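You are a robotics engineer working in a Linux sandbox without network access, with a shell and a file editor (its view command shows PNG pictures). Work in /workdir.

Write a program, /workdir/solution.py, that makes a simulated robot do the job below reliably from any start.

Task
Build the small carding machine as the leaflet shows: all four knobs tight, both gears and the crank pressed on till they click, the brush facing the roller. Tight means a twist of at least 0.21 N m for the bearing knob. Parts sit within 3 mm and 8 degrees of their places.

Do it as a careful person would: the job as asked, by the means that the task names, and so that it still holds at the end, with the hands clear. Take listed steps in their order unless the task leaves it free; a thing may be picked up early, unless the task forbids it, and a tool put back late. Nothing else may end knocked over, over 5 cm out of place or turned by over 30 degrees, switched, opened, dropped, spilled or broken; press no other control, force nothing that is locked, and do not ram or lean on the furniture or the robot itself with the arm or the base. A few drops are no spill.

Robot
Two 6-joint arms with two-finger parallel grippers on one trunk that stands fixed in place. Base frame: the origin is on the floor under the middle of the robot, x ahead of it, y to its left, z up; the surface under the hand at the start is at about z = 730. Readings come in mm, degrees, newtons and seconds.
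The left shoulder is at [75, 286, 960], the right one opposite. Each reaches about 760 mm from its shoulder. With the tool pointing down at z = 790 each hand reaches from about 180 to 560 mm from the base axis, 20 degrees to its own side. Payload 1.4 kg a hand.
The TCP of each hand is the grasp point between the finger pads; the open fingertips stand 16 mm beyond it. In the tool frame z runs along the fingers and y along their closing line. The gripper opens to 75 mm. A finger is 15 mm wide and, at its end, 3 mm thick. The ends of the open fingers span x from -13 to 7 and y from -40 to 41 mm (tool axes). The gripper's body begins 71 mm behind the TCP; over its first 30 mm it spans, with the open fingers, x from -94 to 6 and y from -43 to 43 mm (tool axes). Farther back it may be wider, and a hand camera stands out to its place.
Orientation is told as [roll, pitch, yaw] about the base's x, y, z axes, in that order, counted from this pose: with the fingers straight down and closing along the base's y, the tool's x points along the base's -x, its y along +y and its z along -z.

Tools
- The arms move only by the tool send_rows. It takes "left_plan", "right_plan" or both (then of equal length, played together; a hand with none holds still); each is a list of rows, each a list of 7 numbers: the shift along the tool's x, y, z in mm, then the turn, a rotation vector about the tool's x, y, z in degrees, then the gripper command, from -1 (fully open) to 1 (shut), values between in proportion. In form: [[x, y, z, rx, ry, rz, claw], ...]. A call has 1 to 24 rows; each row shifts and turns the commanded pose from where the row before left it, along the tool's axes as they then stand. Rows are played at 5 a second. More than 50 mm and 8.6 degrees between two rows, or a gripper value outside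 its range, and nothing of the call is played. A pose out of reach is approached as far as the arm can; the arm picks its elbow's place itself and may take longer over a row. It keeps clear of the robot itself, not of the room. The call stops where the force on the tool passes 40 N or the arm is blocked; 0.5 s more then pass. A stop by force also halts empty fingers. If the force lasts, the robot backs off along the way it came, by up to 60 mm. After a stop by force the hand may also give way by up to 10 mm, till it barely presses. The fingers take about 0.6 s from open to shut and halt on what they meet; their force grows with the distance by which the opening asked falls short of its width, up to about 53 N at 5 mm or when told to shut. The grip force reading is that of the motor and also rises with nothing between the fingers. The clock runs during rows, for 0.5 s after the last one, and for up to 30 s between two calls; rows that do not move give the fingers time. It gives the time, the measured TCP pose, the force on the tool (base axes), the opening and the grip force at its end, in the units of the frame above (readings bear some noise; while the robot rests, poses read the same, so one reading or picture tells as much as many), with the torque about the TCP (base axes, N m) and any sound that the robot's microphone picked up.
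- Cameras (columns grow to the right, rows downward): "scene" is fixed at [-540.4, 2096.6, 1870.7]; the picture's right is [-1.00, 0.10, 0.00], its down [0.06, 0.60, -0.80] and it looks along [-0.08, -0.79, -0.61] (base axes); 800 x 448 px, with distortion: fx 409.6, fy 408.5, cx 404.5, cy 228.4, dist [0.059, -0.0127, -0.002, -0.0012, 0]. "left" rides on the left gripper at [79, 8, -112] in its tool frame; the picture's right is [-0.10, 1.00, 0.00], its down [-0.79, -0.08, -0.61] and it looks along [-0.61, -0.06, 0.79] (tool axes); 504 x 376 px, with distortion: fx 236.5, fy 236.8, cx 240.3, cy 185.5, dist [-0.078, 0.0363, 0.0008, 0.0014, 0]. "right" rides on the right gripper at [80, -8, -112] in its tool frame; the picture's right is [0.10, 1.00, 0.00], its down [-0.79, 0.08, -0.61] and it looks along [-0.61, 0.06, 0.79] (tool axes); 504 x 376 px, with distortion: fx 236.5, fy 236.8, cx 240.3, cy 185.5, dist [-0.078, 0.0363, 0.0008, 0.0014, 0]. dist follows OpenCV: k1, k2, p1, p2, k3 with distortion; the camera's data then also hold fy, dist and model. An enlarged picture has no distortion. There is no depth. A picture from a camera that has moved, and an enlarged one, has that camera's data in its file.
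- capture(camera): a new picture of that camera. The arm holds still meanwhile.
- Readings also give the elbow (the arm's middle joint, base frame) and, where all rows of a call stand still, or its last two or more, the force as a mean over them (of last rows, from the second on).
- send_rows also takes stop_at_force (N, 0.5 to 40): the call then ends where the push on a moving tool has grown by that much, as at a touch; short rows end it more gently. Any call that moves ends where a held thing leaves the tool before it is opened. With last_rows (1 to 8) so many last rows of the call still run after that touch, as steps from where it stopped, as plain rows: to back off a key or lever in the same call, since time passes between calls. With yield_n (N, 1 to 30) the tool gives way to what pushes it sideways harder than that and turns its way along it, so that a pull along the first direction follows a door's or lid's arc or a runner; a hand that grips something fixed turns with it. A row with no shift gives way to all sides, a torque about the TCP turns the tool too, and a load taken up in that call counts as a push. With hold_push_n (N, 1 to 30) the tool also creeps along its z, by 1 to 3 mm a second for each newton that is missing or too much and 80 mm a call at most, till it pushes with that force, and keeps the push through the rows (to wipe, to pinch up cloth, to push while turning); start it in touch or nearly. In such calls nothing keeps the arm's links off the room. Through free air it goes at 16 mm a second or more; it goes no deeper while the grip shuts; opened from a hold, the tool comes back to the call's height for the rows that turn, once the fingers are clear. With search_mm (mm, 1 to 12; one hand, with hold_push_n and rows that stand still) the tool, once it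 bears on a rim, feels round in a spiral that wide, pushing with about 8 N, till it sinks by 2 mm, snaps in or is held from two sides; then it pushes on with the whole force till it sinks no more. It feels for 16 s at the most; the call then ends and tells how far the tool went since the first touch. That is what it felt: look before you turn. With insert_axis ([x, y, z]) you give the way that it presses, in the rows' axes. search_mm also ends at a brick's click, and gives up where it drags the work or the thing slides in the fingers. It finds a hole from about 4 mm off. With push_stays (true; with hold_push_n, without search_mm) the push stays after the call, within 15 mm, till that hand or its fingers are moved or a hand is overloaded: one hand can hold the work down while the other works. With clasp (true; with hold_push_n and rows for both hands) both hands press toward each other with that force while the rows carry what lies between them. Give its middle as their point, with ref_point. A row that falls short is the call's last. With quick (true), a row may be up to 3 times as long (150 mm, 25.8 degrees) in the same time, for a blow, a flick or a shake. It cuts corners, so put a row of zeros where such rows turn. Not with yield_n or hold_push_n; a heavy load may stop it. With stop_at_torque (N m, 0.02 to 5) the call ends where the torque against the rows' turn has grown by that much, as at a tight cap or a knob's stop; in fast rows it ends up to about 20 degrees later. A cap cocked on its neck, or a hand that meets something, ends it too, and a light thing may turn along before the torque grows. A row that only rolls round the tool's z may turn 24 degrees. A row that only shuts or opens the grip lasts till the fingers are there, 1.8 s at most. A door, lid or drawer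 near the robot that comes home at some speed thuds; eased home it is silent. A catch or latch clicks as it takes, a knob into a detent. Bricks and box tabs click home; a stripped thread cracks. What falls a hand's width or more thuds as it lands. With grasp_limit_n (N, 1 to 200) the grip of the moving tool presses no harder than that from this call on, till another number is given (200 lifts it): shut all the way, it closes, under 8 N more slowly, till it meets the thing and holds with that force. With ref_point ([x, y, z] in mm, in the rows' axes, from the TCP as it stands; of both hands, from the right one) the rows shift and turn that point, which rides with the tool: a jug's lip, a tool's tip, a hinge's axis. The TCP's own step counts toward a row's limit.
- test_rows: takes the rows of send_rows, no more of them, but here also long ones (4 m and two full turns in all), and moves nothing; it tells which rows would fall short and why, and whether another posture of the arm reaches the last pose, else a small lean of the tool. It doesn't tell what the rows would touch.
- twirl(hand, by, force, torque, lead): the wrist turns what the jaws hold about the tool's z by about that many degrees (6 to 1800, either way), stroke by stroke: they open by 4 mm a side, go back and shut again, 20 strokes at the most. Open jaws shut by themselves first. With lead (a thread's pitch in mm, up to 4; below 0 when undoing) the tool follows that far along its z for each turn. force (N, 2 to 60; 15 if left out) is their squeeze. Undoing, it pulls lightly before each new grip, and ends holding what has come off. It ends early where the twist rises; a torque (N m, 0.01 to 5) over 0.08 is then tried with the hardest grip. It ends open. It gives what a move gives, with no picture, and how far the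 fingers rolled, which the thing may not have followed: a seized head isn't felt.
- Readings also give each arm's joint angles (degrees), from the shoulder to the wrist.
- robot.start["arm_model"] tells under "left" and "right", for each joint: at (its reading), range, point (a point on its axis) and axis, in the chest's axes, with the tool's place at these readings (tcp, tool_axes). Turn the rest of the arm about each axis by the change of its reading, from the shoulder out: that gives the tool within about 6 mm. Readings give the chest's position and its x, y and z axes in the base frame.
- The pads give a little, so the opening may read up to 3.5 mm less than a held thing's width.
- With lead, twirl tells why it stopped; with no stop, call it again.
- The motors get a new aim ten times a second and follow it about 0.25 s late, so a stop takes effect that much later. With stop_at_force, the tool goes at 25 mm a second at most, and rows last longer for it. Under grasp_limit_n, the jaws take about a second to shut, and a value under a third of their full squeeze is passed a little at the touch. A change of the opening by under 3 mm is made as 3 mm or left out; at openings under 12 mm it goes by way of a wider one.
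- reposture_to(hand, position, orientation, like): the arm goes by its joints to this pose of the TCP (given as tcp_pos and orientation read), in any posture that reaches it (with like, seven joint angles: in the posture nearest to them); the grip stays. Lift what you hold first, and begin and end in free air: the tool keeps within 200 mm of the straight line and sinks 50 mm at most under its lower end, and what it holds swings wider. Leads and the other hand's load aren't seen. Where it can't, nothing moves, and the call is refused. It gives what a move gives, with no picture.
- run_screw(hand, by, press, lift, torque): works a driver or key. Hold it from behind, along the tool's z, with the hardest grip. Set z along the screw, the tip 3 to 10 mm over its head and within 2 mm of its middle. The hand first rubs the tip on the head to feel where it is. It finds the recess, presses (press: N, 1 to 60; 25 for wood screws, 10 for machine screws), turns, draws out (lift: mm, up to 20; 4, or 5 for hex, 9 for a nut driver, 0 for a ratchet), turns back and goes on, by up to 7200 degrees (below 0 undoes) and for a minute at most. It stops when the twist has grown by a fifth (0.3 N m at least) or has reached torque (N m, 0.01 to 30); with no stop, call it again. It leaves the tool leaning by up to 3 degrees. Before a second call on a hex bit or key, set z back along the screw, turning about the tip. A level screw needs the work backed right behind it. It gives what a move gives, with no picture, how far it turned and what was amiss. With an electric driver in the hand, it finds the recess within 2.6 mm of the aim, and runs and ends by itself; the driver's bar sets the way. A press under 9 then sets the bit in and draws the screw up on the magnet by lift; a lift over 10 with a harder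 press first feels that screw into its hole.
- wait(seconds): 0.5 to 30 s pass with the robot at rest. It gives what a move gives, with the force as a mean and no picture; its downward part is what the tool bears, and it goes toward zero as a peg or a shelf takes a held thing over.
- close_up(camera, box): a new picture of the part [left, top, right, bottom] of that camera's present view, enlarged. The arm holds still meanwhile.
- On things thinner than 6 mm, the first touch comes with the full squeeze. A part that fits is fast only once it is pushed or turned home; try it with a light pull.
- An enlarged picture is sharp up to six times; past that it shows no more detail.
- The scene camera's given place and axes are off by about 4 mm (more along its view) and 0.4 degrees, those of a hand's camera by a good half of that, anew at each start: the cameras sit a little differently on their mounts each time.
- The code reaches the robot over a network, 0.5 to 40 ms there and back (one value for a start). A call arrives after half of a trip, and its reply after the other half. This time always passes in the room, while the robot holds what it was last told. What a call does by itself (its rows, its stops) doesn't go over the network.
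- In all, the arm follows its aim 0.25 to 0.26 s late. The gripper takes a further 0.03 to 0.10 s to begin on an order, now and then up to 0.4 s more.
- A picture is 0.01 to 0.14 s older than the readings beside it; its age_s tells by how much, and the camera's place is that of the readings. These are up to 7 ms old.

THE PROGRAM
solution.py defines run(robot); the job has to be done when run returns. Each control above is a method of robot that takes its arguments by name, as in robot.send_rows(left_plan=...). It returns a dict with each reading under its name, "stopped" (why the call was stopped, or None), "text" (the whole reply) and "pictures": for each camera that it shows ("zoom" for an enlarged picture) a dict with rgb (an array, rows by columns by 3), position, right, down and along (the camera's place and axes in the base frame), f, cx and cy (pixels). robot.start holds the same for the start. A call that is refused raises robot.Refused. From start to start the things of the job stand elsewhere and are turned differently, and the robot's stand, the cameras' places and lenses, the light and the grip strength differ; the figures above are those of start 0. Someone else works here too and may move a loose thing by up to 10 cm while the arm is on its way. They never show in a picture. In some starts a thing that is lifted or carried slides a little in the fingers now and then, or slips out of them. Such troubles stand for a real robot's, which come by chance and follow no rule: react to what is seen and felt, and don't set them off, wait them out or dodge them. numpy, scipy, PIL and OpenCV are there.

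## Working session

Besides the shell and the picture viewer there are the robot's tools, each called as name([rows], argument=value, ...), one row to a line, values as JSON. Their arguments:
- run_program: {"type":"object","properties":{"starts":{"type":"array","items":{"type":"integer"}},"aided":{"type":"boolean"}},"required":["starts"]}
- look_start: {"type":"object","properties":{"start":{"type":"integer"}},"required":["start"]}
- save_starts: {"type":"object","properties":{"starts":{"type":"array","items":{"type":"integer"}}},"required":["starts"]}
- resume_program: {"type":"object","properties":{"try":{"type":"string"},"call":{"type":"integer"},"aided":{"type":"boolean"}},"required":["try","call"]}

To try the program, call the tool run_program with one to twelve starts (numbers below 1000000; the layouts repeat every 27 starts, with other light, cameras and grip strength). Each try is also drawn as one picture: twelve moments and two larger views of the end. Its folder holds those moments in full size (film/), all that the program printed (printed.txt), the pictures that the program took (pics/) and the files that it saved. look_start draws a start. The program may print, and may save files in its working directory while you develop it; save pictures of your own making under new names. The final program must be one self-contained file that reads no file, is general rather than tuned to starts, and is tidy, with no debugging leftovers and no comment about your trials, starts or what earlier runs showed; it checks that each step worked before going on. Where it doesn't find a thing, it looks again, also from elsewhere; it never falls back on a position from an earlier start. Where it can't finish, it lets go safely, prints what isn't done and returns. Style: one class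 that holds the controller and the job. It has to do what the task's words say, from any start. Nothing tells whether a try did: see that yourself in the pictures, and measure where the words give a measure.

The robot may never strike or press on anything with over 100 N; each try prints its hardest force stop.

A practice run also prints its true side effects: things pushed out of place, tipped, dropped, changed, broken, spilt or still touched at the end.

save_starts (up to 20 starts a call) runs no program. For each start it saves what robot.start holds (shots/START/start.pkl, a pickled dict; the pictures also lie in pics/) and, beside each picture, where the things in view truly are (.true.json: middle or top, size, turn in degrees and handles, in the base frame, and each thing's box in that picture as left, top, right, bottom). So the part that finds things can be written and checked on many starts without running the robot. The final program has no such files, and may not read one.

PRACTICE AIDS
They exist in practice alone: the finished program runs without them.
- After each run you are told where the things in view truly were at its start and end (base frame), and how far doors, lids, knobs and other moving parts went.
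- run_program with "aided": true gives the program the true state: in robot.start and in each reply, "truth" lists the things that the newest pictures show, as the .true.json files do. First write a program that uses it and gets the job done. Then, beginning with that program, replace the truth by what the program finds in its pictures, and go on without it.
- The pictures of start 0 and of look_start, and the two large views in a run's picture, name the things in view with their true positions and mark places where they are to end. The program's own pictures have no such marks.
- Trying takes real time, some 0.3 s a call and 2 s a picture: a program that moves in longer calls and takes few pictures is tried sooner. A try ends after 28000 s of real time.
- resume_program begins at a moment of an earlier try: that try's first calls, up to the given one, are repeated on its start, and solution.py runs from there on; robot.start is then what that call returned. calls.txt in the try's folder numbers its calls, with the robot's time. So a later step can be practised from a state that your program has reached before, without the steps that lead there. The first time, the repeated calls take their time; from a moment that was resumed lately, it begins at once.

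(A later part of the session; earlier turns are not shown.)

```bash
cd /workdir/dev/src; cat a_geometry.py b_shapes.py c_kit.py
```

```text
"""Builds the small carding machine with two arms and their hand cameras.

Every thing on the bench is described by boxes and rods. A Kalman filter fits their edges to the
pictures, and so keeps both the places of the things and the errors of the arms' readings up to date.
Grips and paths are chosen against the same shapes. Lengths are in mm, angles in degrees.
"""
import copy
import itertools
from types import SimpleNamespace

import cv2
import numpy as np
from scipy.ndimage import gaussian_filter1d, maximum_filter1d
from scipy.spatial import ConvexHull
from scipy.spatial.transform import Rotation

X, Y, Z = np.eye(3)
DOWN = np.diag([-1.0, 1.0, -1.0])


# ---------------------------------------------------------------- poses

def spin(axis, degrees):
    """Rotation matrices about coordinate axis 0, 1 or 2."""
    angle = np.radians(degrees)
    i, j = (axis + 1) % 3, (axis + 2) % 3
    R = np.zeros(np.shape(angle) + (3, 3))
    R[..., axis, axis] = 1
    R[..., i, i] = R[..., j, j] = np.cos(angle)
    R[..., j, i] = np.sin(angle)
    R[..., i, j] = -np.sin(angle)
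    return R


def pose(p=(0, 0, 0), R=np.eye(3)):
    T = np.zeros(np.broadcast_shapes(np.shape(p)[:-1], np.shape(R)[:-2]) + (4, 4))
    T[..., :3, :3], T[..., :3, 3], T[..., 3, 3] = R, p, 1
    return T


def inverse(T):
    R = np.swapaxes(T[..., :3, :3], -1, -2)
    return pose(-(R @ T[..., :3, 3:])[..., 0], R)


def carry(T, points):
    """Points (n, 3) moved by one pose or by a stack of poses."""
    return np.asarray(points, float) @ np.swapaxes(T[..., :3, :3], -1, -2) + T[..., None, :3, 3]


def turning(vector):
    return Rotation.from_rotvec(vector, degrees=True).as_matrix()


def nudged(T, change):
    """The pose shifted by change[:3] and turned about its own origin by change[3:]."""
    change = np.asarray(change, float)
    return pose(T[..., :3, 3] + change[..., :3], turning(change[..., 3:]) @ T[..., :3, :3])


def shifted(T, shift):
    return pose(T[..., :3, 3] + shift, T[..., :3, :3])


def difference(A, B):
    """The change that nudges pose A into pose B."""
    turn = Rotation.from_matrix(B[..., :3, :3] @ np.swapaxes(A[..., :3, :3], -1, -2))
    return np.concatenate([B[..., :3, 3] - A[..., :3, 3], turn.as_rotvec(degrees=True)], -1)


def length(v):
    return np.sqrt((np.asarray(v) ** 2).sum(-1))


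def unit(v):
    return v / np.maximum(length(v), 1e-9)[..., None]


def grid(*values):
    return [g.ravel() for g in np.meshgrid(*values, indexing='ij')]


def twists(origin, axes=np.eye(3)):
    """Columns: motion at the base origin for unit shifts along, then unit turns about, the axes."""
    turns = np.radians(axes.T)
    return np.block([[axes, np.cross(origin, turns).T], [np.zeros((3, 3)), turns.T]])


# ---------------------------------------------------------------- arms

SIDE = {'left': 1, 'right': -1}
OTHER = {'left': 'right', 'right': 'left'}
JOINT_LOW = np.array([-148, -88, 2, -88, 2, -118.0])
JOINT_HIGH = np.array([173, 118, 175, 88, 178, 118.0])
SHOULDER = np.array([60, 300, 960.0])
SHOULDER_OUT, UPPER_ARM, FOREARM, WRIST = 20, 264, np.array([245, 0, 60.0]), 74
WRIST_TO_TCP = np.array([44, 0, 166.3])
FULL_OPENING = 75


def forward(hand, q):
    """Tool poses for joint angles (..., 6), with a point on each joint's axis and those axes."""
    side, q = SIDE[hand], np.moveaxis(np.asarray(q, float), -1, 0)
    swing = spin(2, -side * q[0])
    upper = swing @ spin(1, q[1])
    fore = upper @ spin(1, q[2] - 90)
    pitch = fore @ spin(1, q[3])
    yaw = pitch @ spin(2, side * (q[4] - 90))
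    R = yaw @ spin(0, -side * q[5]) @ spin(1, 90)
    base = SHOULDER * [1, side, 1] + 0 * swing[..., 0]
    shoulder = base + SHOULDER_OUT * swing[..., 0]
    elbow = shoulder + UPPER_ARM * upper[..., 2]
    wrist = elbow + fore @ FOREARM
    centre = wrist + WRIST * pitch[..., 0]
    points = np.stack([base, shoulder, elbow, wrist, centre, centre], -2)
    across = swing[..., 1]
    axes = np.stack([-side * swing[..., 2], across, across, across, side * pitch[..., 2], -side * yaw[..., 0]], -2)
    return pose(centre + R @ WRIST_TO_TCP, R), points, axes


def backward(hand, T):
    """Joint angles for tool poses, and how much room (about mm) is left to the limits of the arm."""
    side, R = SIDE[hand], T[..., :3, :3]
    centre = T[..., :3, 3] - R @ WRIST_TO_TCP - SHOULDER * [1, side, 1]
    swing = np.degrees(np.arctan2(centre[..., 1], centre[..., 0]))
    M = spin(2, -swing) @ R @ spin(1, -90)
    pitch = np.arctan2(-M[..., 2, 0], M[..., 0, 0])
    yaw = np.degrees(np.arcsin(np.clip(M[..., 1, 0], -1, 1)))
    roll = np.degrees(np.arctan2(-M[..., 1, 2], M[..., 1, 1]))
    out = length(centre[..., :2]) - SHOULDER_OUT - WRIST * np.cos(pitch)
    up = centre[..., 2] + WRIST * np.sin(pitch)
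    span, a, b = np.hypot(out, up), UPPER_ARM, length(FOREARM)
    lean = np.degrees(np.arctan2(out, up) - np.arccos(np.clip((a * a + span ** 2 - b * b) / (2 * a * span), -1, 1)))
    bend = np.degrees(np.arccos(np.clip((span ** 2 - a * a - b * b) / (2 * a * b), -1, 1))
                      + np.arctan2(FOREARM[2], FOREARM[0]))
    q = np.stack([-side * swing, lean, bend, np.degrees(pitch) - lean - bend + 90, 90 + side * yaw, -side * roll], -1)
    free = np.minimum(q - JOINT_LOW, JOINT_HIGH - q) - [6, 6, 0, 6, 20, 6]
    return q, np.minimum(a + b - span, 4 * free.min(-1))


def weight_torques(hand, q):
    """Rough torque (N m) of the arm's own weight about each joint."""
    tool, points, axes = forward(hand, q)
    links = (points[..., 1:5, :] + points[..., 2:6, :]) / 2
    centres = np.concatenate([links, carry(tool, [[-35, 0, -90]])], -2)
    newtons = np.array([14, 10, 4.5, 4, 7.0])
    beyond = np.arange(5) >= np.arange(6)[:, None] - 1
    arms = ((centres[..., None, :, :] - points[..., None, :]) * (newtons * beyond)[..., None]).sum(-2)
    return (np.cross(arms, -Z) * axes).sum(-1) / 1000


def hand_outline(opening):
    """Convex pieces of a hand in its tool frame, as corner points."""
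    finger = np.array([[7.5, 0, 17], [7.5, 4, 17], [-7.5, 0, 17], [-7.5, 4, 17], [8, 0, -66], [8, 27, -66],
                       [8, 25, -48], [-58, 0, -41], [-58, 20, -41], [-58, 0, -66]]) + [0, opening / 2 - 0.5, 0]
    knuckle = np.array(list(itertools.product((-95, -50), (opening / 2 - 12, opening / 2 + 20), (-52, -66))))
    body = np.array(list(itertools.product((-95, 8), (-48, 48), (-62, -100))))
    return [finger, finger * [1, -1, 1], knuckle, knuckle * [1, -1, 1], body]


def hand_spheres():
    """Spheres (x, y, z, radius, finger side) that fill a shut hand in its tool frame."""
    rows = [(14, 1.8, (-5, 0, 5)), (7, 2.4, (-10, -3, 4.5)), (-1, 3.2, (-17, -7, 4)), (-10, 4.2, (-24, -15, -6, 3)),
            (-22, 6.5, (-33, -21, -10, 1)), (-36, 9.5, (-43, -28, -14, -2)), (-52, 12.5, (-50, -35, -20, -5))]
    spheres = [(x, side * r, z, r, side) for z, r, xs in rows for x in xs for side in (1, -1)]
    spheres += [(x, side * 6, -63, 13, side) for x in (-82, -66) for side in (1, -1)]
    spheres += [(x, y, -78, 16, 0) for x in (-79, -55, -31, -8) for y in (-29, 0, 29)]
    spheres += [(-44, 0, z, 32, 0) for z in (-110, -140, -170, -195)] + [(-81, 0, -102, 19, 0)]
    spheres += [(x, 0, -125, 12, 0) for x in (0, 20, 40, 60)] + [(89, y, -122, 17, 0) for y in (-8, 8)]
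    return np.array(spheres, float)


HAND_SPHERES = hand_spheres()


def arm_spheres(hand, q):
    """Centres and radii of spheres round the links, from the wrist back to the shoulder."""
    _, points, axes = forward(hand, q)
    shoulder, elbow, wrist, centre = (points[..., k, :] for k in (1, 2, 3, 4))
    centres = [centre + 72 * SIDE[hand] * axes[..., 4, :]] + [wrist + s * (centre - wrist) for s in (0, 0.6)]
    centres += [wrist + s * (elbow - wrist) for s in (0.25, 0.5, 0.75, 1)]
    centres += [elbow + s * (shoulder - elbow) for s in (0.25, 0.5, 0.75)]
    return np.stack(centres, -2), np.array([44, 44, 44, 42, 45, 50, 55, 50, 50, 50.0])


# ---------------------------------------------------------------- shapes

# The tones of each stuff where it faces the light, where it is in shade, and their spread.
STUFFS = {
    'board': ((4.61, -0.09, 0.15), (4.00, -0.07, 0.14), (0.25, 0.035, 0.03)),
    'bench': ((4.89, 0.35, 0.54), (4.40, 0.38, 0.56), (0.22, 0.05, 0.09)),
    'oak': ((5.09, 0.27, 0.49), (4.62, 0.34, 0.59), (0.26, 0.07, 0.07)),
    'pale': ((5.29, 0.13, 0.33), (4.71, 0.24, 0.44), (0.25, 0.065, 0.06)),
    'cream': ((5.43, 0.03, 0.18), (4.93, 0.13, 0.30), (0.22, 0.05, 0.08)),
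    'brown': ((4.57, 0.36, 0.31), (3.92, 0.37, 0.39), (0.26, 0.055, 0.06)),
    'red': ((4.65, 0.84, 0.32), (4.07, 0.85, 0.40), (0.30, 0.11, 0.08)),
    'yellow': ((4.85, 0.25, 1.00), (4.61, 0.29, 1.29), (0.30, 0.07, 0.28)),
    'brass': ((4.95, 0.23, 0.80), (4.07, 0.38, 1.09), (0.36, 0.13, 0.25)),
    'black': ((4.35, 0.05, 0.06), (3.65, 0.08, 0.13), (0.36, 0.055, 0.055)),
    'steel': ((5.05, 0.08, 0.10), (4.60, 0.18, 0.27), (0.33, 0.08, 0.12)),
    'card': ((5.02, -0.06, 0.02), (4.65, 0.01, 0.09), (0.28, 0.045, 0.045)),
    'label': ((4.50, -0.10, 0.30), (4.10, -0.22, 0.43), (0.35, 0.12, 0.10)),
    'hole': ((4.30, 0.30, 0.45), (3.30, 0.30, 0.45), (0.55, 0.20, 0.30)),
    'any': ((5.00, 0.15, 0.20), (4.20, 0.25, 0.35), (0.70, 0.30, 0.40)),
}
STUFF = {name: k for k, name in enumerate(STUFFS)}
STUFF_TONES, STUFF_SPREAD = np.split(np.float32(list(STUFFS.values())), [2], axis=1)
UNMIX = np.float32(np.linalg.cholesky(np.linalg.inv([[1, -0.3, -0.3], [-0.3, 1, 0.55], [-0.3, 0.55, 1]])))
BOARD_COLOUR = np.array([90, 100, 85.0])


def tones(rgb):
    """Brightness and two hues of colours, on a logarithmic scale."""
    r, g, b = np.moveaxis(np.log(np.asarray(rgb, np.float32) + 10), -1, 0)
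    return np.stack([(r + g + b) / 3, r - g, g - b], -1)


def mismatch(tone, stuff):
    """Squared distances of tones from a stuff in the light and in shade (the last axis)."""
    off = (tone[..., None, :] - STUFF_TONES[stuff]) / STUFF_SPREAD[stuff]
    return (np.square(off.reshape(-1, 3) @ UNMIX) @ np.ones(3, np.float32)).reshape(off.shape[:-1])


def box(stuff, x, y, z, fillet=0.8, sharp=1.0):
    """A box between the limits x, y, z; sharp tells how far its edges can be trusted (0: not drawn)."""
    low, high = np.array([x, y, z], float).T
    return SimpleNamespace(stuff=STUFF[stuff], axis=-1, low=low, high=high, fillet=fillet, sharp=sharp)


def rod(stuff, axis, centre, radius, ends, fillet=0.4, sharp=1.0):
    """A cylinder along a coordinate axis; centre holds the other two coordinates."""
    limits = [(c - radius, c + radius) for c in centre]
    limits.insert(axis, ends)
    shape = box(stuff, *limits, fillet, sharp)
    shape.axis = axis
    return shape


def mark(at):
    """Limits of a shape without thickness, such as a label or the mouth of a hole."""
    return at - 0.05, at + 0.05


def edge_samples(shape):
    """Yields each edge as points, tangents, the normals of its two faces, and the radius it is rounded to."""
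    middle, half = (shape.low + shape.high) / 2, (shape.high - shape.low) / 2
    flat = half.min() < 0.2
    fillet = 0 if flat else shape.fillet
    axes = np.eye(3)

    def along(a):
        count = int(np.clip(2 * half[a] / 0.8, 2, 200))
        return middle + np.outer(np.linspace(-1, 1, count) * max(half[a] - fillet - 0.6, 0.1), axes[a])

    if shape.axis < 0:
        for a, s, t in itertools.product(range(3), (-1, 1), (-1, 1)):
            i, j = (a + 1) % 3, (a + 2) % 3
            if half[a] < 1 or (half[i] < 0.2 and s < 0) or (half[j] < 0.2 and t < 0):
                continue
            m, n = s * axes[i], t * axes[j]
            points = along(a) + m * (half[i] - fillet) + n * (half[j] - fillet)
            if flat:
                m = n = m if half[j] < 0.2 else n
            yield points, axes[a], m, n, fillet
        return
    a, i, j = shape.axis, (shape.axis + 1) % 3, (shape.axis + 2) % 3
    angle = np.linspace(0, 2 * np.pi, int(np.clip(8 * half[i], 24, 200)), endpoint=False)
    outward = np.outer(np.cos(angle), axes[i]) + np.outer(np.sin(angle), axes[j])
    for end in (1,) if flat else (1, -1):
        points = middle + outward * (half[i] - fillet) + end * axes[a] * (half[a] - fillet)
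        yield points, np.cross(axes[a], outward), outward, outward if flat else end * axes[a], fillet
    if half[a] > 1:
        for way in (1, -1):
            yield along(a), way * axes[a], np.zeros(3), np.zeros(3), half[i]


def skin_samples(shape, spacing):
    """Yields each face as points, their normals and the area that each stands for."""
    middle, half = (shape.low + shape.high) / 2, (shape.high - shape.low) / 2
    cells = np.clip(np.rint(2 * half / spacing), 1 if shape.axis < 0 else 2, 60)
    for a, side in itertools.product(range(3), (-1, 1)):
        spots = np.stack(grid(*[[side] if k == a else (2 * np.arange(n) + 1) / n - 1 for k, n in enumerate(cells)]), 1)
        normals = np.tile(side * np.eye(3)[a], (len(spots), 1))
        if shape.axis >= 0:
            radial = spots * (np.arange(3) != shape.axis)
            spots += unit(radial) * np.abs(radial).max(1, keepdims=True) - radial
            normals = normals if a == shape.axis else unit(radial)
        yield middle + spots * half, normals, np.full(len(spots), 4 * half.prod() / half[a] / len(spots))


def make_model(shapes, guises=(np.eye(3),), **traits):
    """Tables of a rigid thing's shapes, edges and skin; guises are turns after which it looks much the same."""
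    model = SimpleNamespace(shapes=shapes, guises=guises, **traits)
    low, high = np.array([s.low for s in shapes]), np.array([s.high for s in shapes])
    model.middle, model.half = (low + high) / 2, (high - low) / 2
    model.stuff = np.array([s.stuff for s in shapes])
    model.round = np.array([(np.arange(3) != s.axis) & (s.axis >= 0) for s in shapes], float)
    model.radius = (model.half * model.round).max(1)
    model.solid = model.half.min(1) > 0.2
    model.centre, model.extent = (low.min(0) + high.max(0)) / 2, (high.max(0) - low.min(0)) / 2
    edges = [(k, s, *edge) for k, s in enumerate(shapes) if s.sharp for edge in edge_samples(s)]
    columns = []
    for number, (k, shape, points, tangent, m, n, radius) in enumerate(edges):
        step = length(points[1] - points[0])
        vectors = [np.broadcast_to(v, points.shape) for v in (points, tangent, m, n)]
        numbers = (radius, step, shape.sharp, k, number, np.arange(len(points)))
        columns.append(vectors + [np.broadcast_to(v, len(points)) for v in numbers])
    names = 'point tangent first second radius step sharp shape edge place'.split()
    model.edges = {name: np.concatenate(column) for name, column in zip(names, zip(*columns))}
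    beside = distance(model, model.edges['point'] + 1.2 * model.edges['first'])
    inlaid = (model.edges['radius'] > 0) | (model.edges['sharp'] == 1) | (beside < 0.3)
    model.edges = {name: column[inlaid] for name, column in model.edges.items()}
    model.hull = np.concatenate([
        (points + radius * (m + n))[np.unique(np.linspace(0, len(points) - 1, len(points) // 10 + 2).astype(int))]
        for s, solid in zip(shapes, model.solid) if solid for points, _, m, n, radius in edge_samples(s) if m.any()])
    model.hull = model.hull[np.unique(np.rint(model.hull / 2), axis=0, return_index=True)[1]]
    coloured = [s for s, solid in zip(shapes, model.solid) if s.stuff == STUFF['board']
                or solid and s.stuff not in (STUFF['any'], STUFF['bench'])]
    spacing = np.sqrt(sum(area.sum() for s in coloured for _, _, area in skin_samples(s, 99)) / 400)
    faces = [(*face, np.full(len(face[0]), s.stuff)) for s in coloured for face in skin_samples(s, spacing)]
    point, normal, area, stuff = map(np.concatenate, zip(*faces))
    bare = distance(model, point + 0.5 * normal) > 0
    model.skin = SimpleNamespace(point=point[bare], normal=normal[bare], area=area[bare], stuff=stuff[bare])
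    return model


def cast(model, origin, rays):
    """For rays from one origin: how many ray lengths ahead each shape is entered (inf: missed)."""
    offset = origin - model.middle
    with np.errstate(all='ignore'):
        slope = 1 / np.where(np.abs(rays) < 1e-9, 1e-9, rays)[:, None]
        centre, spread = -offset * slope, model.half * np.abs(slope)
        enter, leave = (centre - spread).max(2), (centre + spread).min(2)
        a, b = rays ** 2 @ model.round.T, rays @ (offset * model.round).T
        root = np.sqrt(b * b - a * ((offset ** 2 * model.round).sum(1) - model.radius ** 2))
        enter = np.where(model.radius > 0, np.maximum(enter, (-b - root) / a), enter)
        leave = np.where(model.radius > 0, np.minimum(leave, (-b + root) / a), leave)
        return np.where((enter < leave) & (enter > 0), enter, np.inf)


def distance(model, points, beyond=90.0):
    """Signed distance of points (n, 3) to the solid shapes of a model, as far as it is less than beyond."""
    nearest = np.full(len(points), beyond)
    x, y, z = np.ascontiguousarray(points.T)
    for k in np.flatnonzero(model.solid):
        middle, half = model.middle[k], model.half[k]
        near = np.flatnonzero((np.abs(z - middle[2]) < half[2] + beyond) & (np.abs(y - middle[1]) < half[1] + beyond)
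                              & (np.abs(x - middle[0]) < half[0] + beyond))
        offset = points[near] - middle
        gap = np.abs(offset) - half
        if model.radius[k]:
            gap = np.stack([length(offset * model.round[k]) - model.radius[k], gap[:, model.round[k].argmin()]], 1)
        nearest[near] = np.minimum(nearest[near], length(np.maximum(gap, 0)) + np.minimum(gap.max(1), 0))
    return nearest


# ---------------------------------------------------------------- the kit

def bench_shapes():
    """The board with its holders and what stands round it, from the middle of the board's top."""
    shapes = [
        box('board', (-165, 165), (-440, 440), mark(0)),
        box('bench', (-165, 165), (-440, 440), (-9, 0), sharp=0),
        box('bench', (-200, 600), (-570, 1000), (-45, -9), sharp=0),
        box('any', (198, 420), (-225, 238), (-9, 71), sharp=0),
        box('any', (206, 420), (-212, 212), (71, 130), sharp=0),
        box('any', (245, 420), (-212, 212), (130, 200), sharp=0),
        box('any', (290, 420), (-212, 212), (200, 340), sharp=0),
        box('any', (-900, 600), (-700, -620), (-700, 900), sharp=0),
        box('pale', (-66, -44), (-6, 16), (0, 52)),
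        box('pale', (-70, -40), (-140, -110), (0, 26.5)),
        box('hole', (-61, -49), (-131, -119), mark(26.5)),
        box('pale', (-53.5, -28.5), (-297, -263), (0, 22)),
    ]
    shapes += [box('pale', x, (208, 300), (0, 27)) for x in ((-76.5, -71.5), (-58.5, -53.5))]
    shapes += [box('pale', x, (-220.5, -180), (0, 9.5)) for x in ((-66.5, -61.5), (-48.5, -43.5))]
    for x, (y, z) in itertools.product(((44, 52), (128, 136)), ((257.5, 55), (-262.5, 25))):
        shapes.append(box('pale', x, (y - 14, y + 14), (0, z)))
        shapes += [box('pale', x, ends, (z, z + 6)) for ends in ((y - 14, y - 5.5), (y + 5.5, y + 14))]
    shapes += [rod('pale', 2, (-130, y), 7, (0, 8), sharp=0) for y in (-90, -140, -190, -240)]
    return shapes


def frame_shapes():
    """The machine's base, from the point on the board under the middle of its four studs."""
    shapes = [
        box('black', (-50, 50), (-148, 183), (0, 8), sharp=0),
        box('oak', (-52, 52), (-150, 185), (8, 22), fillet=2),
        box('oak', (-20, 20), (85, 160), (22, 48)),
        box('pale', (-14, 14), (-144, -116), (22, 62)),
        box('hole', (-6, 6), (-136, -124), mark(62)),
        box('pale', (34, 50), (164, 180), (22, 74)),
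        rod('hole', 2, (42, 172), 2.4, mark(74)),
        box('label', mark(-49), (-131, -59), (38, 51)),
    ]
    shapes += [box('oak', (x - 9, x + 9), (-148, 124), (22, 66)) for x in (-40, 40)]
    shapes += [rod('steel', 2, at, 3, (66, 113), fillet=1.5) for at in itertools.product((-40, 40), (-108, 108))]
    shapes += [rod('brass', 2, (0, y), 3.5, (48, 57), fillet=2) for y in (95, 150)]
    return shapes


def bar_shapes(stuff, height, notched):
    """A bearing block or cap from its middle, lying along y; notched is +1 for notches on top."""
    top = height / 2
    shapes = [box(stuff, (-9, 9), (-121, 121), (-top, top))]
    shapes += [rod('hole', 2, (0, y), 3.5, mark(z)) for y in (-108, 108) for z in (-top, top)]
    for y in (-40.5, 40.5):
        shapes.append(box(stuff, (-9, 9), (y - 5.4, y + 5.4), mark(notched * top), sharp=0.5))
        shapes += [rod(stuff, 0, (y, notched * top), 5.4, mark(x), sharp=0.5) for x in (-9, 9)]
    return shapes


def chute_shapes():
    shapes = [box('cream', (-26, 26), (-56, 56), (0, 6))]
    shapes += [box('cream', x, (-56, 56), (6, 20)) for x in ((-26, -22), (22, 26))]
    return shapes + [rod('hole', 2, (0, y), 3.9, mark(z)) for y in (-27.5, 27.5) for z in (0, 6)]


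def roller_shapes(radius, tip):
    """A roller from the middle of its drum, with the long end of its axle toward -x."""
    return [rod('card', 0, (0, 0), radius + 4, (-24, 24), sharp=0), rod('pale', 0, (0, 0), radius, (-27, 27), fillet=1.5),
            rod('brass', 0, (0, 0), 12.8, mark(-27)), rod('steel', 0, (0, 0), 5, (-54, 52)),
            rod('steel', 0, (0, 0), 3.5, (-tip, -54), fillet=1)]


def gear_shapes(radius):
    shapes = [rod('yellow', 0, (0, 0), radius, (-5, 5), sharp=0.3)]
    for x in (-5, 5):
        shapes += [rod('brass', 0, (0, 0), 7.8, mark(x), sharp=0.5), rod('hole', 0, (0, 0), 4.6, mark(1.02 * x))]
    return shapes


def crank_shapes():
    """The crank from the middle of its hub, with the arm up and the handle toward -x."""
    return [rod('black', 0, (0, 0), 11.5, (-6, 6)), box('black', (-4.5, 3), (-6.7, 6.7), (0, 62), fillet=1.5),
            rod('pale', 0, (0, 55.5), 8.2, (-42.5, -5), fillet=5, sharp=0.6)]


def knob_shapes():
    return [rod('brass', 2, (0, 0), 7.3, (0, 21)), rod('black', 2, (0, 0), 14, (21, 33), fillet=1, sharp=0.5),
            rod('brass', 2, (0, 0), 6.6, mark(33)), rod('hole', 2, (0, 0), 3.9, mark(33.1))]


def washer_shapes():
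    return [rod('brass', 2, (0, 0), 10.9, (0, 4))] + [rod('hole', 2, (0, 0), 4.1, mark(z)) for z in (0, 4)]


def pick_shapes():
    """The batt pick from the lower end of its handle."""
    return [rod('brown', 2, (0, 0), 7.1, (0, 54), fillet=4, sharp=0.6), rod('steel', 2, (0, 0), 1.5, (-50, 0))]


def brush_shapes():
    """The brush from the root of its peg, with the bristles toward +y."""
    return [box('red', (-5.3, 5.3), (-5.3, 5.3), (-26, 0)), box('red', (-24, 24), (-8, 7.7), (0, 50), fillet=1.5),
            box('black', (-20.5, 20.5), (7.7, 31.5), (9, 30.5), sharp=0.3)]


MODELS = {
    'bench': make_model(bench_shapes()),
    'frame': make_model(frame_shapes()),
    'block': make_model(bar_shapes('pale', 16, 1), spin(1, [0, 90, 180, 270])),
    'cap': make_model(bar_shapes('brown', 14, -1), spin(1, [0, 90, 180, 270])),
    'chute': make_model(chute_shapes(), spin(1, [0, 180])),
    'small roller': make_model(roller_shapes(18, 65), spin(2, [0, 180])),
    'large roller': make_model(roller_shapes(48, 78), spin(2, [0, 180])),
    'washer': make_model(washer_shapes()),
    'knob': make_model(knob_shapes()),
    'large gear': make_model(gear_shapes(60.5)),
    'small gear': make_model(gear_shapes(22)),
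    'crank': make_model(crank_shapes()),
    'pick': make_model(pick_shapes()),
    'brush': make_model(brush_shapes()),
}

TRUNK = make_model([rod('black', 2, (0, 0), 75, (0, 1800)), box('black', (-300, 110), (-380, 380), (840, 1030))])

BOARD_HEIGHT = 739
FRAME_HOME = pose([95, -15, 0])

# Where the board's holders keep their parts.
HOLDERS = [('small roller', (90, -262.5, 29)), ('large roller', (90, 257.5, 59)), ('large gear', (-65, 253.3, 59.5)),
           ('small gear', (-55, -200.5, 20.5)), ('crank', (-41, -280, 11.5)), ('pick', (-55, 5, 52))]
HOLDERS += [('washer', (-130, y, 8)) for y in (-90, -140, -190, -240)]
```

```bash
cd /workdir/dev/src; cat d_state.py e_vision.py
```

```text
# ---------------------------------------------------------------- the controller and the job

# An arm's part of the filter state: joint offsets, joint play, joint flex per N m, arm mount, camera mount.
OFFSET, PLAY, FLEX, BASE, MOUNT = (slice(k, k + 6) for k in range(0, 30, 6))
PLAY_DOUBT = np.array([0.12, 0.08, 0.08, 0.13, 0.13, 0.15])
USUAL_FLEX = np.array([0, 0.05, 0.05, 0.5, 0.7, 0.7])
ARM_DOUBT = np.r_[[2.0] * 6, PLAY_DOUBT, 0.4 * USUAL_FLEX + 0.001, [3.0] * 3, [1.2] * 3, [1.6] * 3, [0.3] * 3]


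class Trouble(Exception):
    """A step did not go as planned."""


class CardingMachineBuilder:
    def __init__(self, robot):
        self.robot = robot
        self.reading = robot.start
        self.random = np.random.default_rng(0)
        self.things = []
        self.bench = self.frame = None
        self.cov = np.zeros((0, 0))
        self.arms = {}
        for hand in SIDE:
            lens = robot.start['pictures'][hand]
            read = self.read_pose(hand)
            self.arms[hand] = SimpleNamespace(
                slot=self.new_slot(ARM_DOUBT), errors=np.zeros(len(ARM_DOUBT)), lens=lens, gain=np.ones(3),
                mount=inverse(read) @ self.picture_pose(lens), aim=read, claw=-1.0, load=None,
                joints=self.read_joints(hand))

    # ------------------------------------------------------------ what is believed

    def new_slot(self, doubt):
        start = len(self.cov)
        self.cov = np.pad(self.cov, (0, len(doubt)))
        self.cov[start:, start:] = np.diag(np.square(doubt))
        return slice(start, len(self.cov))

    def add_thing(self, kind, parent, local, doubt):
        """Enter a thing that rides on parent: a thing, a hand's name, or None for the room."""
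        thing = SimpleNamespace(kind=kind, model=MODELS[kind], parent=parent, local=local, slot=self.new_slot(doubt),
                                lost=False, support=0.0, mass=0.0, evidence=0.0)
        self.things.append(thing)
        return thing

    def believe(self, thing, parent, local, doubt):
        """Replace what is known of a thing's place."""
        thing.parent, thing.local, thing.lost = parent, local, False
        self.cov[thing.slot] = self.cov[:, thing.slot] = 0
        self.loosen(thing, doubt)

    def loosen(self, thing, doubt):
        self.cov[thing.slot, thing.slot] += np.diag(np.square(doubt))

    def read_pose(self, hand):
        R = Rotation.from_euler('xyz', self.reading[hand + '_orientation'], degrees=True).as_matrix()
        return pose(self.reading[hand + '_tcp_pos'], R @ DOWN)

    def read_joints(self, hand):
        return np.delete(self.reading[hand + '_joint angles'], 2)

    def opening(self, hand):
        return self.reading[hand + '_width']

    @staticmethod
    def picture_pose(picture):
        u, _, vt = np.linalg.svd(np.column_stack([picture['right'], picture['down'], picture['along']]))
        return pose(picture['position'], u @ vt)

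    def joint_error(self, hand, q):
        errors = self.arms[hand].errors
        return errors[OFFSET] + errors[PLAY] + (USUAL_FLEX + errors[FLEX]) * weight_torques(hand, q)

    def base_error(self, hand):
        shoulder = pose(SHOULDER * [1, SIDE[hand], 1])
        return nudged(shoulder, self.arms[hand].errors[BASE]) @ inverse(shoulder)

    def tool_at(self, hand, q):
        return self.base_error(hand) @ forward(hand, q)[0]

    def joints_for(self, hand, tools):
        return backward(hand, inverse(self.base_error(hand)) @ tools)

    def joints(self, hand):
        q = self.read_joints(hand)
        return q + self.joint_error(hand, q)

    def where(self, what):
        """The true pose of a thing or of a hand's tool."""
        if what is None:
            return np.eye(4)
        if isinstance(what, str):
            read, true = forward(what, [self.read_joints(what), self.joints(what)])[0]
            return self.base_error(what) @ true @ inverse(read) @ self.read_pose(what)
        return self.where(what.parent) @ what.local

    def sensitivity(self, what):
        """How a thing or a tool moves with each entry of the filter state, as twists."""
        M = np.zeros((6, len(self.cov)))
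        if isinstance(what, str):
            _, points, axes = forward(what, self.joints(what))
            each = np.radians(np.c_[np.cross(points, axes), axes]).T
            flex = each * weight_torques(what, self.read_joints(what))
            M[:, self.arms[what].slot] = np.c_[each, each, flex, twists(points[0]), np.zeros((6, 6))]
        elif what is not None:
            parent = self.where(what.parent)
            M = self.sensitivity(what.parent)
            M[:, what.slot] = twists((parent @ what.local)[:3, 3], parent[:3, :3])
        return M

    def camera(self, hand):
        arm = self.arms[hand]
        return self.where(hand) @ nudged(arm.mount, arm.errors[MOUNT])

    def camera_sensitivity(self, hand):
        M = self.sensitivity(hand)
        M[:, self.arms[hand].slot][:, MOUNT] = twists(self.camera(hand)[:3, 3], self.where(hand)[:3, :3])
        return M

    def correct(self, change):
        for arm in self.arms.values():
            arm.errors = arm.errors + change[arm.slot]
        for thing in self.things:
            if change[thing.slot].any():
                thing.local = nudged(thing.local, change[thing.slot])

    def snapshot(self):
        return self.cov.copy(), [a.errors for a in self.arms.values()], [t.local for t in self.things]

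    def restore(self, snapshot):
        self.cov = snapshot[0].copy()
        for arm, errors in zip(self.arms.values(), snapshot[1]):
            arm.errors = errors
        for thing, local in zip(self.things, snapshot[2]):
            thing.local = local

    def take_reading(self, reply):
        """Keep a move's readings. What was learned of a joint's play fades as that joint turns."""
        self.reading = reply
        for hand, arm in self.arms.items():
            q = self.read_joints(hand)
            travel = np.abs(q - arm.joints)
            keep = np.exp(-travel / 6 - travel.max() / 30)
            arm.joints = q
            play = np.arange(len(self.cov))[arm.slot][PLAY]
            arm.errors = arm.errors.copy()
            arm.errors[PLAY] *= keep
            self.cov[play] *= keep[:, None]
            self.cov[:, play] *= keep
            self.cov[play, play] += (1 - keep ** 2) * PLAY_DOUBT ** 2

    # ------------------------------------------------------------ seeing

    def prepare_view(self, hand, picture):
        """A picture with its colours balanced, and a mask of what the hands cover."""
        rgb = (picture['rgb'] * self.arms[hand].gain).astype(np.float32)
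        view = SimpleNamespace(hand=hand, rgb=rgb, f=picture['f'], blurred={}, on_bench=None,
                               centre=np.array([picture['cx'], picture['cy']]), size=np.array(rgb.shape[1::-1]))
        view.covered = np.zeros(rgb.shape[:2], np.uint8)
        to_camera = inverse(self.camera(hand))
        for owner in SIDE:
            pieces = [carry(to_camera @ self.where(owner), p) for p in hand_outline(self.opening(owner))]
            if owner != hand:
                centres, radii = self.arm_shape(owner, self.joints(owner), bulk_only=True)
                ring = spin(2, np.arange(0, 360, 45)) @ X
                pieces += [c + 1.1 * r * ring for c, r in zip(carry(to_camera, centres), radii) if c[2] > r]
            for piece in pieces:
                if piece[:, 2].max() > 10:
                    corners = self.project(view, np.maximum(piece, [-np.inf, -np.inf, 10]))
                    cv2.fillConvexPoly(view.covered, cv2.convexHull(corners.astype(np.int32)), 1)
        view.covered = cv2.dilate(view.covered, np.ones((5, 5), np.uint8))
        return view

    def balance(self, hand, picture):
        """Set a camera's colour gains by the green of the board."""
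        tone = tones(picture['rgb'])
        green = (tone[..., 1] < 0) & (tone[..., 2] - tone[..., 1] > 0.12) & (np.abs(tone[..., 0] - 4.55) < 0.55)
        if green.mean() > 0.02:
            self.arms[hand].gain = BOARD_COLOUR / np.median(picture['rgb'][green], axis=0)

    def keep(self, view):
        """Tie a view to the bench, so that it stays of use when the arm has moved on."""
        view.on_bench = inverse(self.where(self.bench)) @ self.camera(view.hand)
        return view

    def eye(self, view):
        return self.camera(view.hand) if view.on_bench is None else self.where(self.bench) @ view.on_bench

    @staticmethod
    def project(view, points):
        return view.f * points[..., :2] / np.maximum(points[..., 2:], 1) + view.centre

    @staticmethod
    def in_view(view, pixels):
        inside = ((pixels > 2) & (pixels < view.size - 3)).all(-1)
        column, row = np.moveaxis(np.where(inside[..., None], pixels, 0).astype(int), -1, 0)
        return inside & (view.covered[row, column] == 0)

    def first_hits(self, origin, rays, own=None, own_shapes=None, without=()):
        """How far along each ray the known things are met, and the stuff met there."""
        depth, stuff = np.full(len(rays), np.inf), np.full(len(rays), STUFF['any'])
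        ways = unit(rays)
        for thing in self.things:
            if thing.lost or any(thing is t for t in without):
                continue
            T, model = self.where(thing), thing.model
            middle = carry(T, [model.centre])[0] - origin
            near = np.flatnonzero(middle @ middle - (ways @ middle) ** 2 < model.extent @ model.extent)
            if len(near):
                enter = cast(model, (origin - T[:3, 3]) @ T[:3, :3], rays[near] @ T[:3, :3])
                if thing is own:
                    enter[np.arange(len(near)), own_shapes[near]] = np.inf
                first = enter.min(1)
                nearer = first < depth[near]
                depth[near[nearer]] = first[nearer]
                stuff[near[nearer]] = model.stuff[enter.argmin(1)[nearer]]
        return depth, stuff

    def outline(self, view, thing, spacing):
        """Points along the edges of a thing that the view should show, about spacing pixels apart."""
        camera, T, edges = self.eye(view), self.where(thing), thing.model.edges
        relative = inverse(camera) @ T
        point = carry(relative, edges['point'])
        pixel = self.project(view, point)
        stride = np.maximum(spacing * point[:, 2] / view.f / edges['step'], 1)
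        chosen = (point[:, 2] > 25) & ((edges['place'] + stride / 2) % stride < 1)
        chosen &= (np.abs(pixel - view.size / 2) < view.size).all(1)
        if not chosen.any():
            return None
        point, e = point[chosen], {name: column[chosen] for name, column in edges.items()}
        tangent, first, second = (e[name] @ relative[:3, :3].T for name in ('tangent', 'first', 'second'))
        sight = unit(point)
        outward = unit(np.cross(tangent, sight))
        outward *= np.where((outward * (first + second)).sum(1) < 0, -1, 1)[:, None]
        facing = -np.stack([(first * sight).sum(1), (second * sight).sum(1)])
        limb, flat = length(first) == 0, e['radius'] == 0
        crease = (facing.min(0) > 0.08) & ~flat
        graze = np.where(limb, np.minimum(e['radius'] / length(point), 1), 0)[:, None]
        point = point + e['radius'][:, None] * np.where(crease[:, None], unit(first + second), outward - graze * sight)
        pixel = self.project(view, point)
        shown = (limb | flat | (facing.max(0) > 0.03)) & self.in_view(view, pixel)
        shown &= length(np.cross(tangent, sight)) > 0.15
        if not shown.any():
            return None
        point, tangent, outward, pixel, crease = (v[shown] for v in (point, tangent, outward, pixel, crease))
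        e = {name: column[shown] for name, column in e.items()}
        scale = view.f / point[:, 2]
        beside = point + outward * (2 / scale + 0.2)[:, None]
        depth, behind = self.first_hits(camera[:3, 3], beside @ camera[:3, :3].T, thing, e['shape'])
        shown = (1 - depth) * length(point) < np.where(e['radius'] == 0, 0.6, 1.5) + 4 / scale
        way = unit(self.project(view, point + 0.1 * tangent) - pixel)
        normal = way[:, ::-1] * [1, -1]
        normal *= np.sign(((self.project(view, beside) - pixel) * normal).sum(1))[:, None]
        gradient = np.c_[normal, -(normal * point[:, :2]).sum(1) / point[:, 2]] * scale[:, None] @ camera[:3, :3].T
        inner = thing.model.stuff[e['shape']]
        outer = np.where(crease, inner, behind)
        contrast = length((STUFF_TONES[inner] - STUFF_TONES[outer]).mean(1) * [1, 1.5, 1.5])
        found = dict(pixel=pixel, normal=normal, scale=scale, inner=inner, outer=outer, edge=e['edge'], shape=e['shape'], point=carry(camera, point),
                     sharp=e['sharp'], worth=np.minimum(e['sharp'] + 0.3, 1) * np.clip(0.25 + contrast, 0, 1),
                     lever=np.c_[gradient, np.cross(carry(camera, point), gradient)])
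        return SimpleNamespace(**{name: v[shown] for name, v in found.items()}) if shown.sum() > 2 else None

    @staticmethod
    def edge_profiles(view, line, step):
        """How much the picture looks like each expected edge, at 41 places across it."""
        if step not in view.blurred:
            view.blurred[step] = cv2.GaussianBlur(view.rgb, (0, 0), max(0.6 * step, 0.5))
        across = np.arange(-24, 25)[:, None] * step * line.normal[:, None]
        colours = 0
        for aside in (-1.5, 0, 1.5):
            at = (line.pixel + aside * max(step, 1) * line.normal[:, ::-1] * [1, -1])[:, None] + across
            at = at.astype(np.float32)
            colours = colours + cv2.remap(view.blurred[step], at[..., 0], at[..., 1], cv2.INTER_LINEAR,
                                          borderMode=cv2.BORDER_REPLICATE) / 3
        fine = step < 1
        slope = length(gaussian_filter1d(np.sqrt(colours + 8), 1.7 if fine else 1, axis=1, order=1))[:, 4:-4]
        slope *= 2 if fine else 1
        reach = 4 if fine else 2
        tone = tones(colours)
        inner = np.exp(-mismatch(tone[:, 4 - reach:45 - reach], line.inner[:, None]).min(-1) / 16)
        outer = np.exp(-mismatch(tone[:, 4 + reach:45 + reach], line.outer[:, None]).min(-1) / 16)
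        likeness = slope ** 2 / (slope ** 2 + 0.3 ** 2) * (0.1 + 0.9 * inner) * (0.3 + 0.7 * outer)
        peak = np.zeros(slope.shape, bool)
        peak[:, 1:-1] = (slope[:, 1:-1] > slope[:, :-2]) & (slope[:, 1:-1] >= slope[:, 2:])
        peak &= slope > 0.4 * maximum_filter1d(slope, 9, axis=1)
        before, after = np.roll(slope, 1, 1), np.roll(slope, -1, 1)
        between = 0.5 * (before - after) / np.minimum(before - 2 * slope + after, -1e-6)
        return likeness * peak, (np.arange(-20, 21) + np.clip(between, -0.5, 0.5)) * step

    def gather(self, views, things, spacing):
        """The outlines of things in views, each with the pixels it moves by per entry of the state."""
        lines = []
        for view in views:
            seeing = self.camera_sensitivity(view.hand) if view.on_bench is None else self.sensitivity(self.bench)
            for thing in things:
                line = self.outline(view, thing, spacing)
                if line:
                    line.view, line.thing = view, thing
                    line.J = line.lever @ (self.sensitivity(thing) - seeing)
                    lines.append(line)
        return lines

    def rough_fit(self, lines, step, start):
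        """The change of state, among those the filter finds plausible, that lays most edges on the picture's."""
        J, worth = (np.concatenate([getattr(line, name) for line in lines]) for name in ('J', 'worth'))
        likeness = np.concatenate([self.edge_profiles(line.view, line, step)[0] for line in lines])
        used = np.flatnonzero(J.any(0))
        values, vectors = np.linalg.eigh(self.cov[np.ix_(used, used)])
        root = vectors * np.sqrt(np.maximum(values, 0))
        moves = J[:, used] @ root
        power, ways = np.linalg.eigh(moves.T @ moves / len(J))
        power, ways = np.sqrt(np.maximum(power[-10:], 1e-9)) / step, ways[:, -10:]
        moves = moves @ ways / step
        origin = ways.T @ np.linalg.lstsq(root, start[used], rcond=1e-6)[0]
        best, rows = np.zeros((1, len(power))), 41 * np.arange(len(J))
        for spread, blur in ((9, 3), (4, 2.5), (2.5, 2), (1.5, 1.5), (1, 1.2), (0.6, 1), (0.3, 1)):
            score = gaussian_filter1d(likeness, blur, axis=1, mode='constant') * 2.5 * blur
            score = np.minimum(score, 1)
            score = (score - score.mean(1, keepdims=True)) * worth[:, None]
            score[:, [0, -1]] = 0
            jitter = self.random.normal(size=(400, len(power))) * np.minimum(spread / power, 0.35 * np.sqrt(spread))
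            tries = np.r_[best, best[self.random.integers(len(best), size=400)] + jitter]
            places = np.clip(np.rint(tries @ moves.T).astype(int) + 20, 0, 40)
            merit = score.ravel()[rows + places].sum(1) - 0.004 * worth.sum() * ((tries + origin) ** 2).sum(1)
            best = tries[np.argsort(-merit)[:25]]
        change = np.zeros(len(self.cov))
        change[used] = root @ ways @ best[0]
        return change

    def fine_fit(self, lines, start, widths):
        """Least squares on the nearest edges. Gives the change of state and the information gained."""
        J, sharp, scale = (np.concatenate([getattr(line, name) for line in lines]) for name in ('J', 'sharp', 'scale'))
        likeness, place = map(np.concatenate, zip(*[self.edge_profiles(line.view, line, 0.5) for line in lines]))
        edge = np.concatenate([1000 * k + line.edge for k, line in enumerate(lines)])
        owner = edge // 1000
        change, rows, used = np.zeros(len(self.cov)), np.arange(len(J)), np.flatnonzero(J.any(0))
        flaw = (0.3 ** 2 + (0.15 * scale) ** 2) / sharp ** 2
        trust = np.ones(len(lines))
        for width in widths:
            tolerance = np.sqrt(width ** 2 + flaw)[:, None]
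            fit = likeness * np.exp(-0.5 * ((place - (J @ change)[:, None]) / tolerance) ** 2)
            nearest = fit.argmax(1)
            hit = fit[rows, nearest]
            for k, line in enumerate(lines):
                found = np.minimum(hit[owner == k] / 0.5, 1)
                line.mass, line.hits = line.worth.sum(), line.worth @ found
                line.evidence = (line.worth / (1 + np.bincount(line.edge)[line.edge] / 8)) @ (found - 0.4)
                trust[k] = np.clip((line.hits / line.mass - 0.25) / 0.2, 0.02, 1)
            hit = np.minimum(hit / 0.5, 1) ** 2 * trust[owner]
            weight = hit / (0.5 ** 2 + (1 + np.bincount(edge, hit)[edge] / 3) * flaw)
            weighted = J[:, used].T * weight
            information = weighted @ J[:, used]
            pull = weighted @ place[rows, nearest] + information @ start[used]
            gain = self.cov[:, used] @ np.linalg.inv(np.eye(len(used)) + information @ self.cov[np.ix_(used, used)])
            change = gain @ pull - start
        return change, gain @ information @ self.cov[used]

    def match(self, views, things):
        """Fit things to views together. Gives the share of their edges that was found, and how many were due."""
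        lines = self.gather(views, things, 12)
        if not lines:
            return 0.0, 0.0
        J = np.concatenate([line.J for line in lines])
        spread = np.percentile(np.sqrt(((J @ self.cov) * J).sum(1)), 80)
        total = np.zeros(len(self.cov))
        steps = [s for s in (8, 4, 2, 1) if spread > 3.5 * s] + [0.5] * int(spread > 1.5)
        for step in steps:
            change = self.rough_fit(lines, step, total)
            self.correct(change)
            total += change
            lines = self.gather(views, things, 9) or lines
        for widths in ((2.5, 2, 1.5), (1.5, 1, 1)):
            lines = self.gather(views, things, 5) or lines
            change, learned = self.fine_fit(lines, total, widths)
            self.correct(change)
            total += change
        self.cov = self.cov - (learned + learned.T) / 2
        for thing in things:
            own = [line for line in lines if line.thing is thing]
            thing.mass = sum(line.mass for line in own)
            thing.support = sum(line.hits for line in own) / max(thing.mass, 1e-9)
            thing.evidence = sum(line.evidence for line in own)
        mass = sum(line.mass for line in lines)
        return sum(line.hits for line in lines) / mass, mass

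    def doubt(self, thing):
        """How far (mm) a thing's outline may be off on its parent."""
        variance = np.diag(self.cov)[thing.slot]
        return np.sqrt(variance[:3].sum() + variance[3:].sum() * np.radians(length(thing.model.extent)) ** 2 / 3)

    def absorb(self, views):
        """Update all beliefs by new views: first on what is well known, then thing by thing."""
        present = [t for t in self.things if not t.lost]
        for thing in present:
            thing.support = thing.mass = 0.0
        firm = [t for t in present if t.parent is None or (self.doubt(t) < 3 and not isinstance(t.parent, str))]
        for group in [firm] + [[t] for t in present if not any(t is f for f in firm)]:
            before = self.snapshot()
            support, mass = self.match(views, group)
            if support < 0.4 or mass < 5:
                self.restore(before)
```

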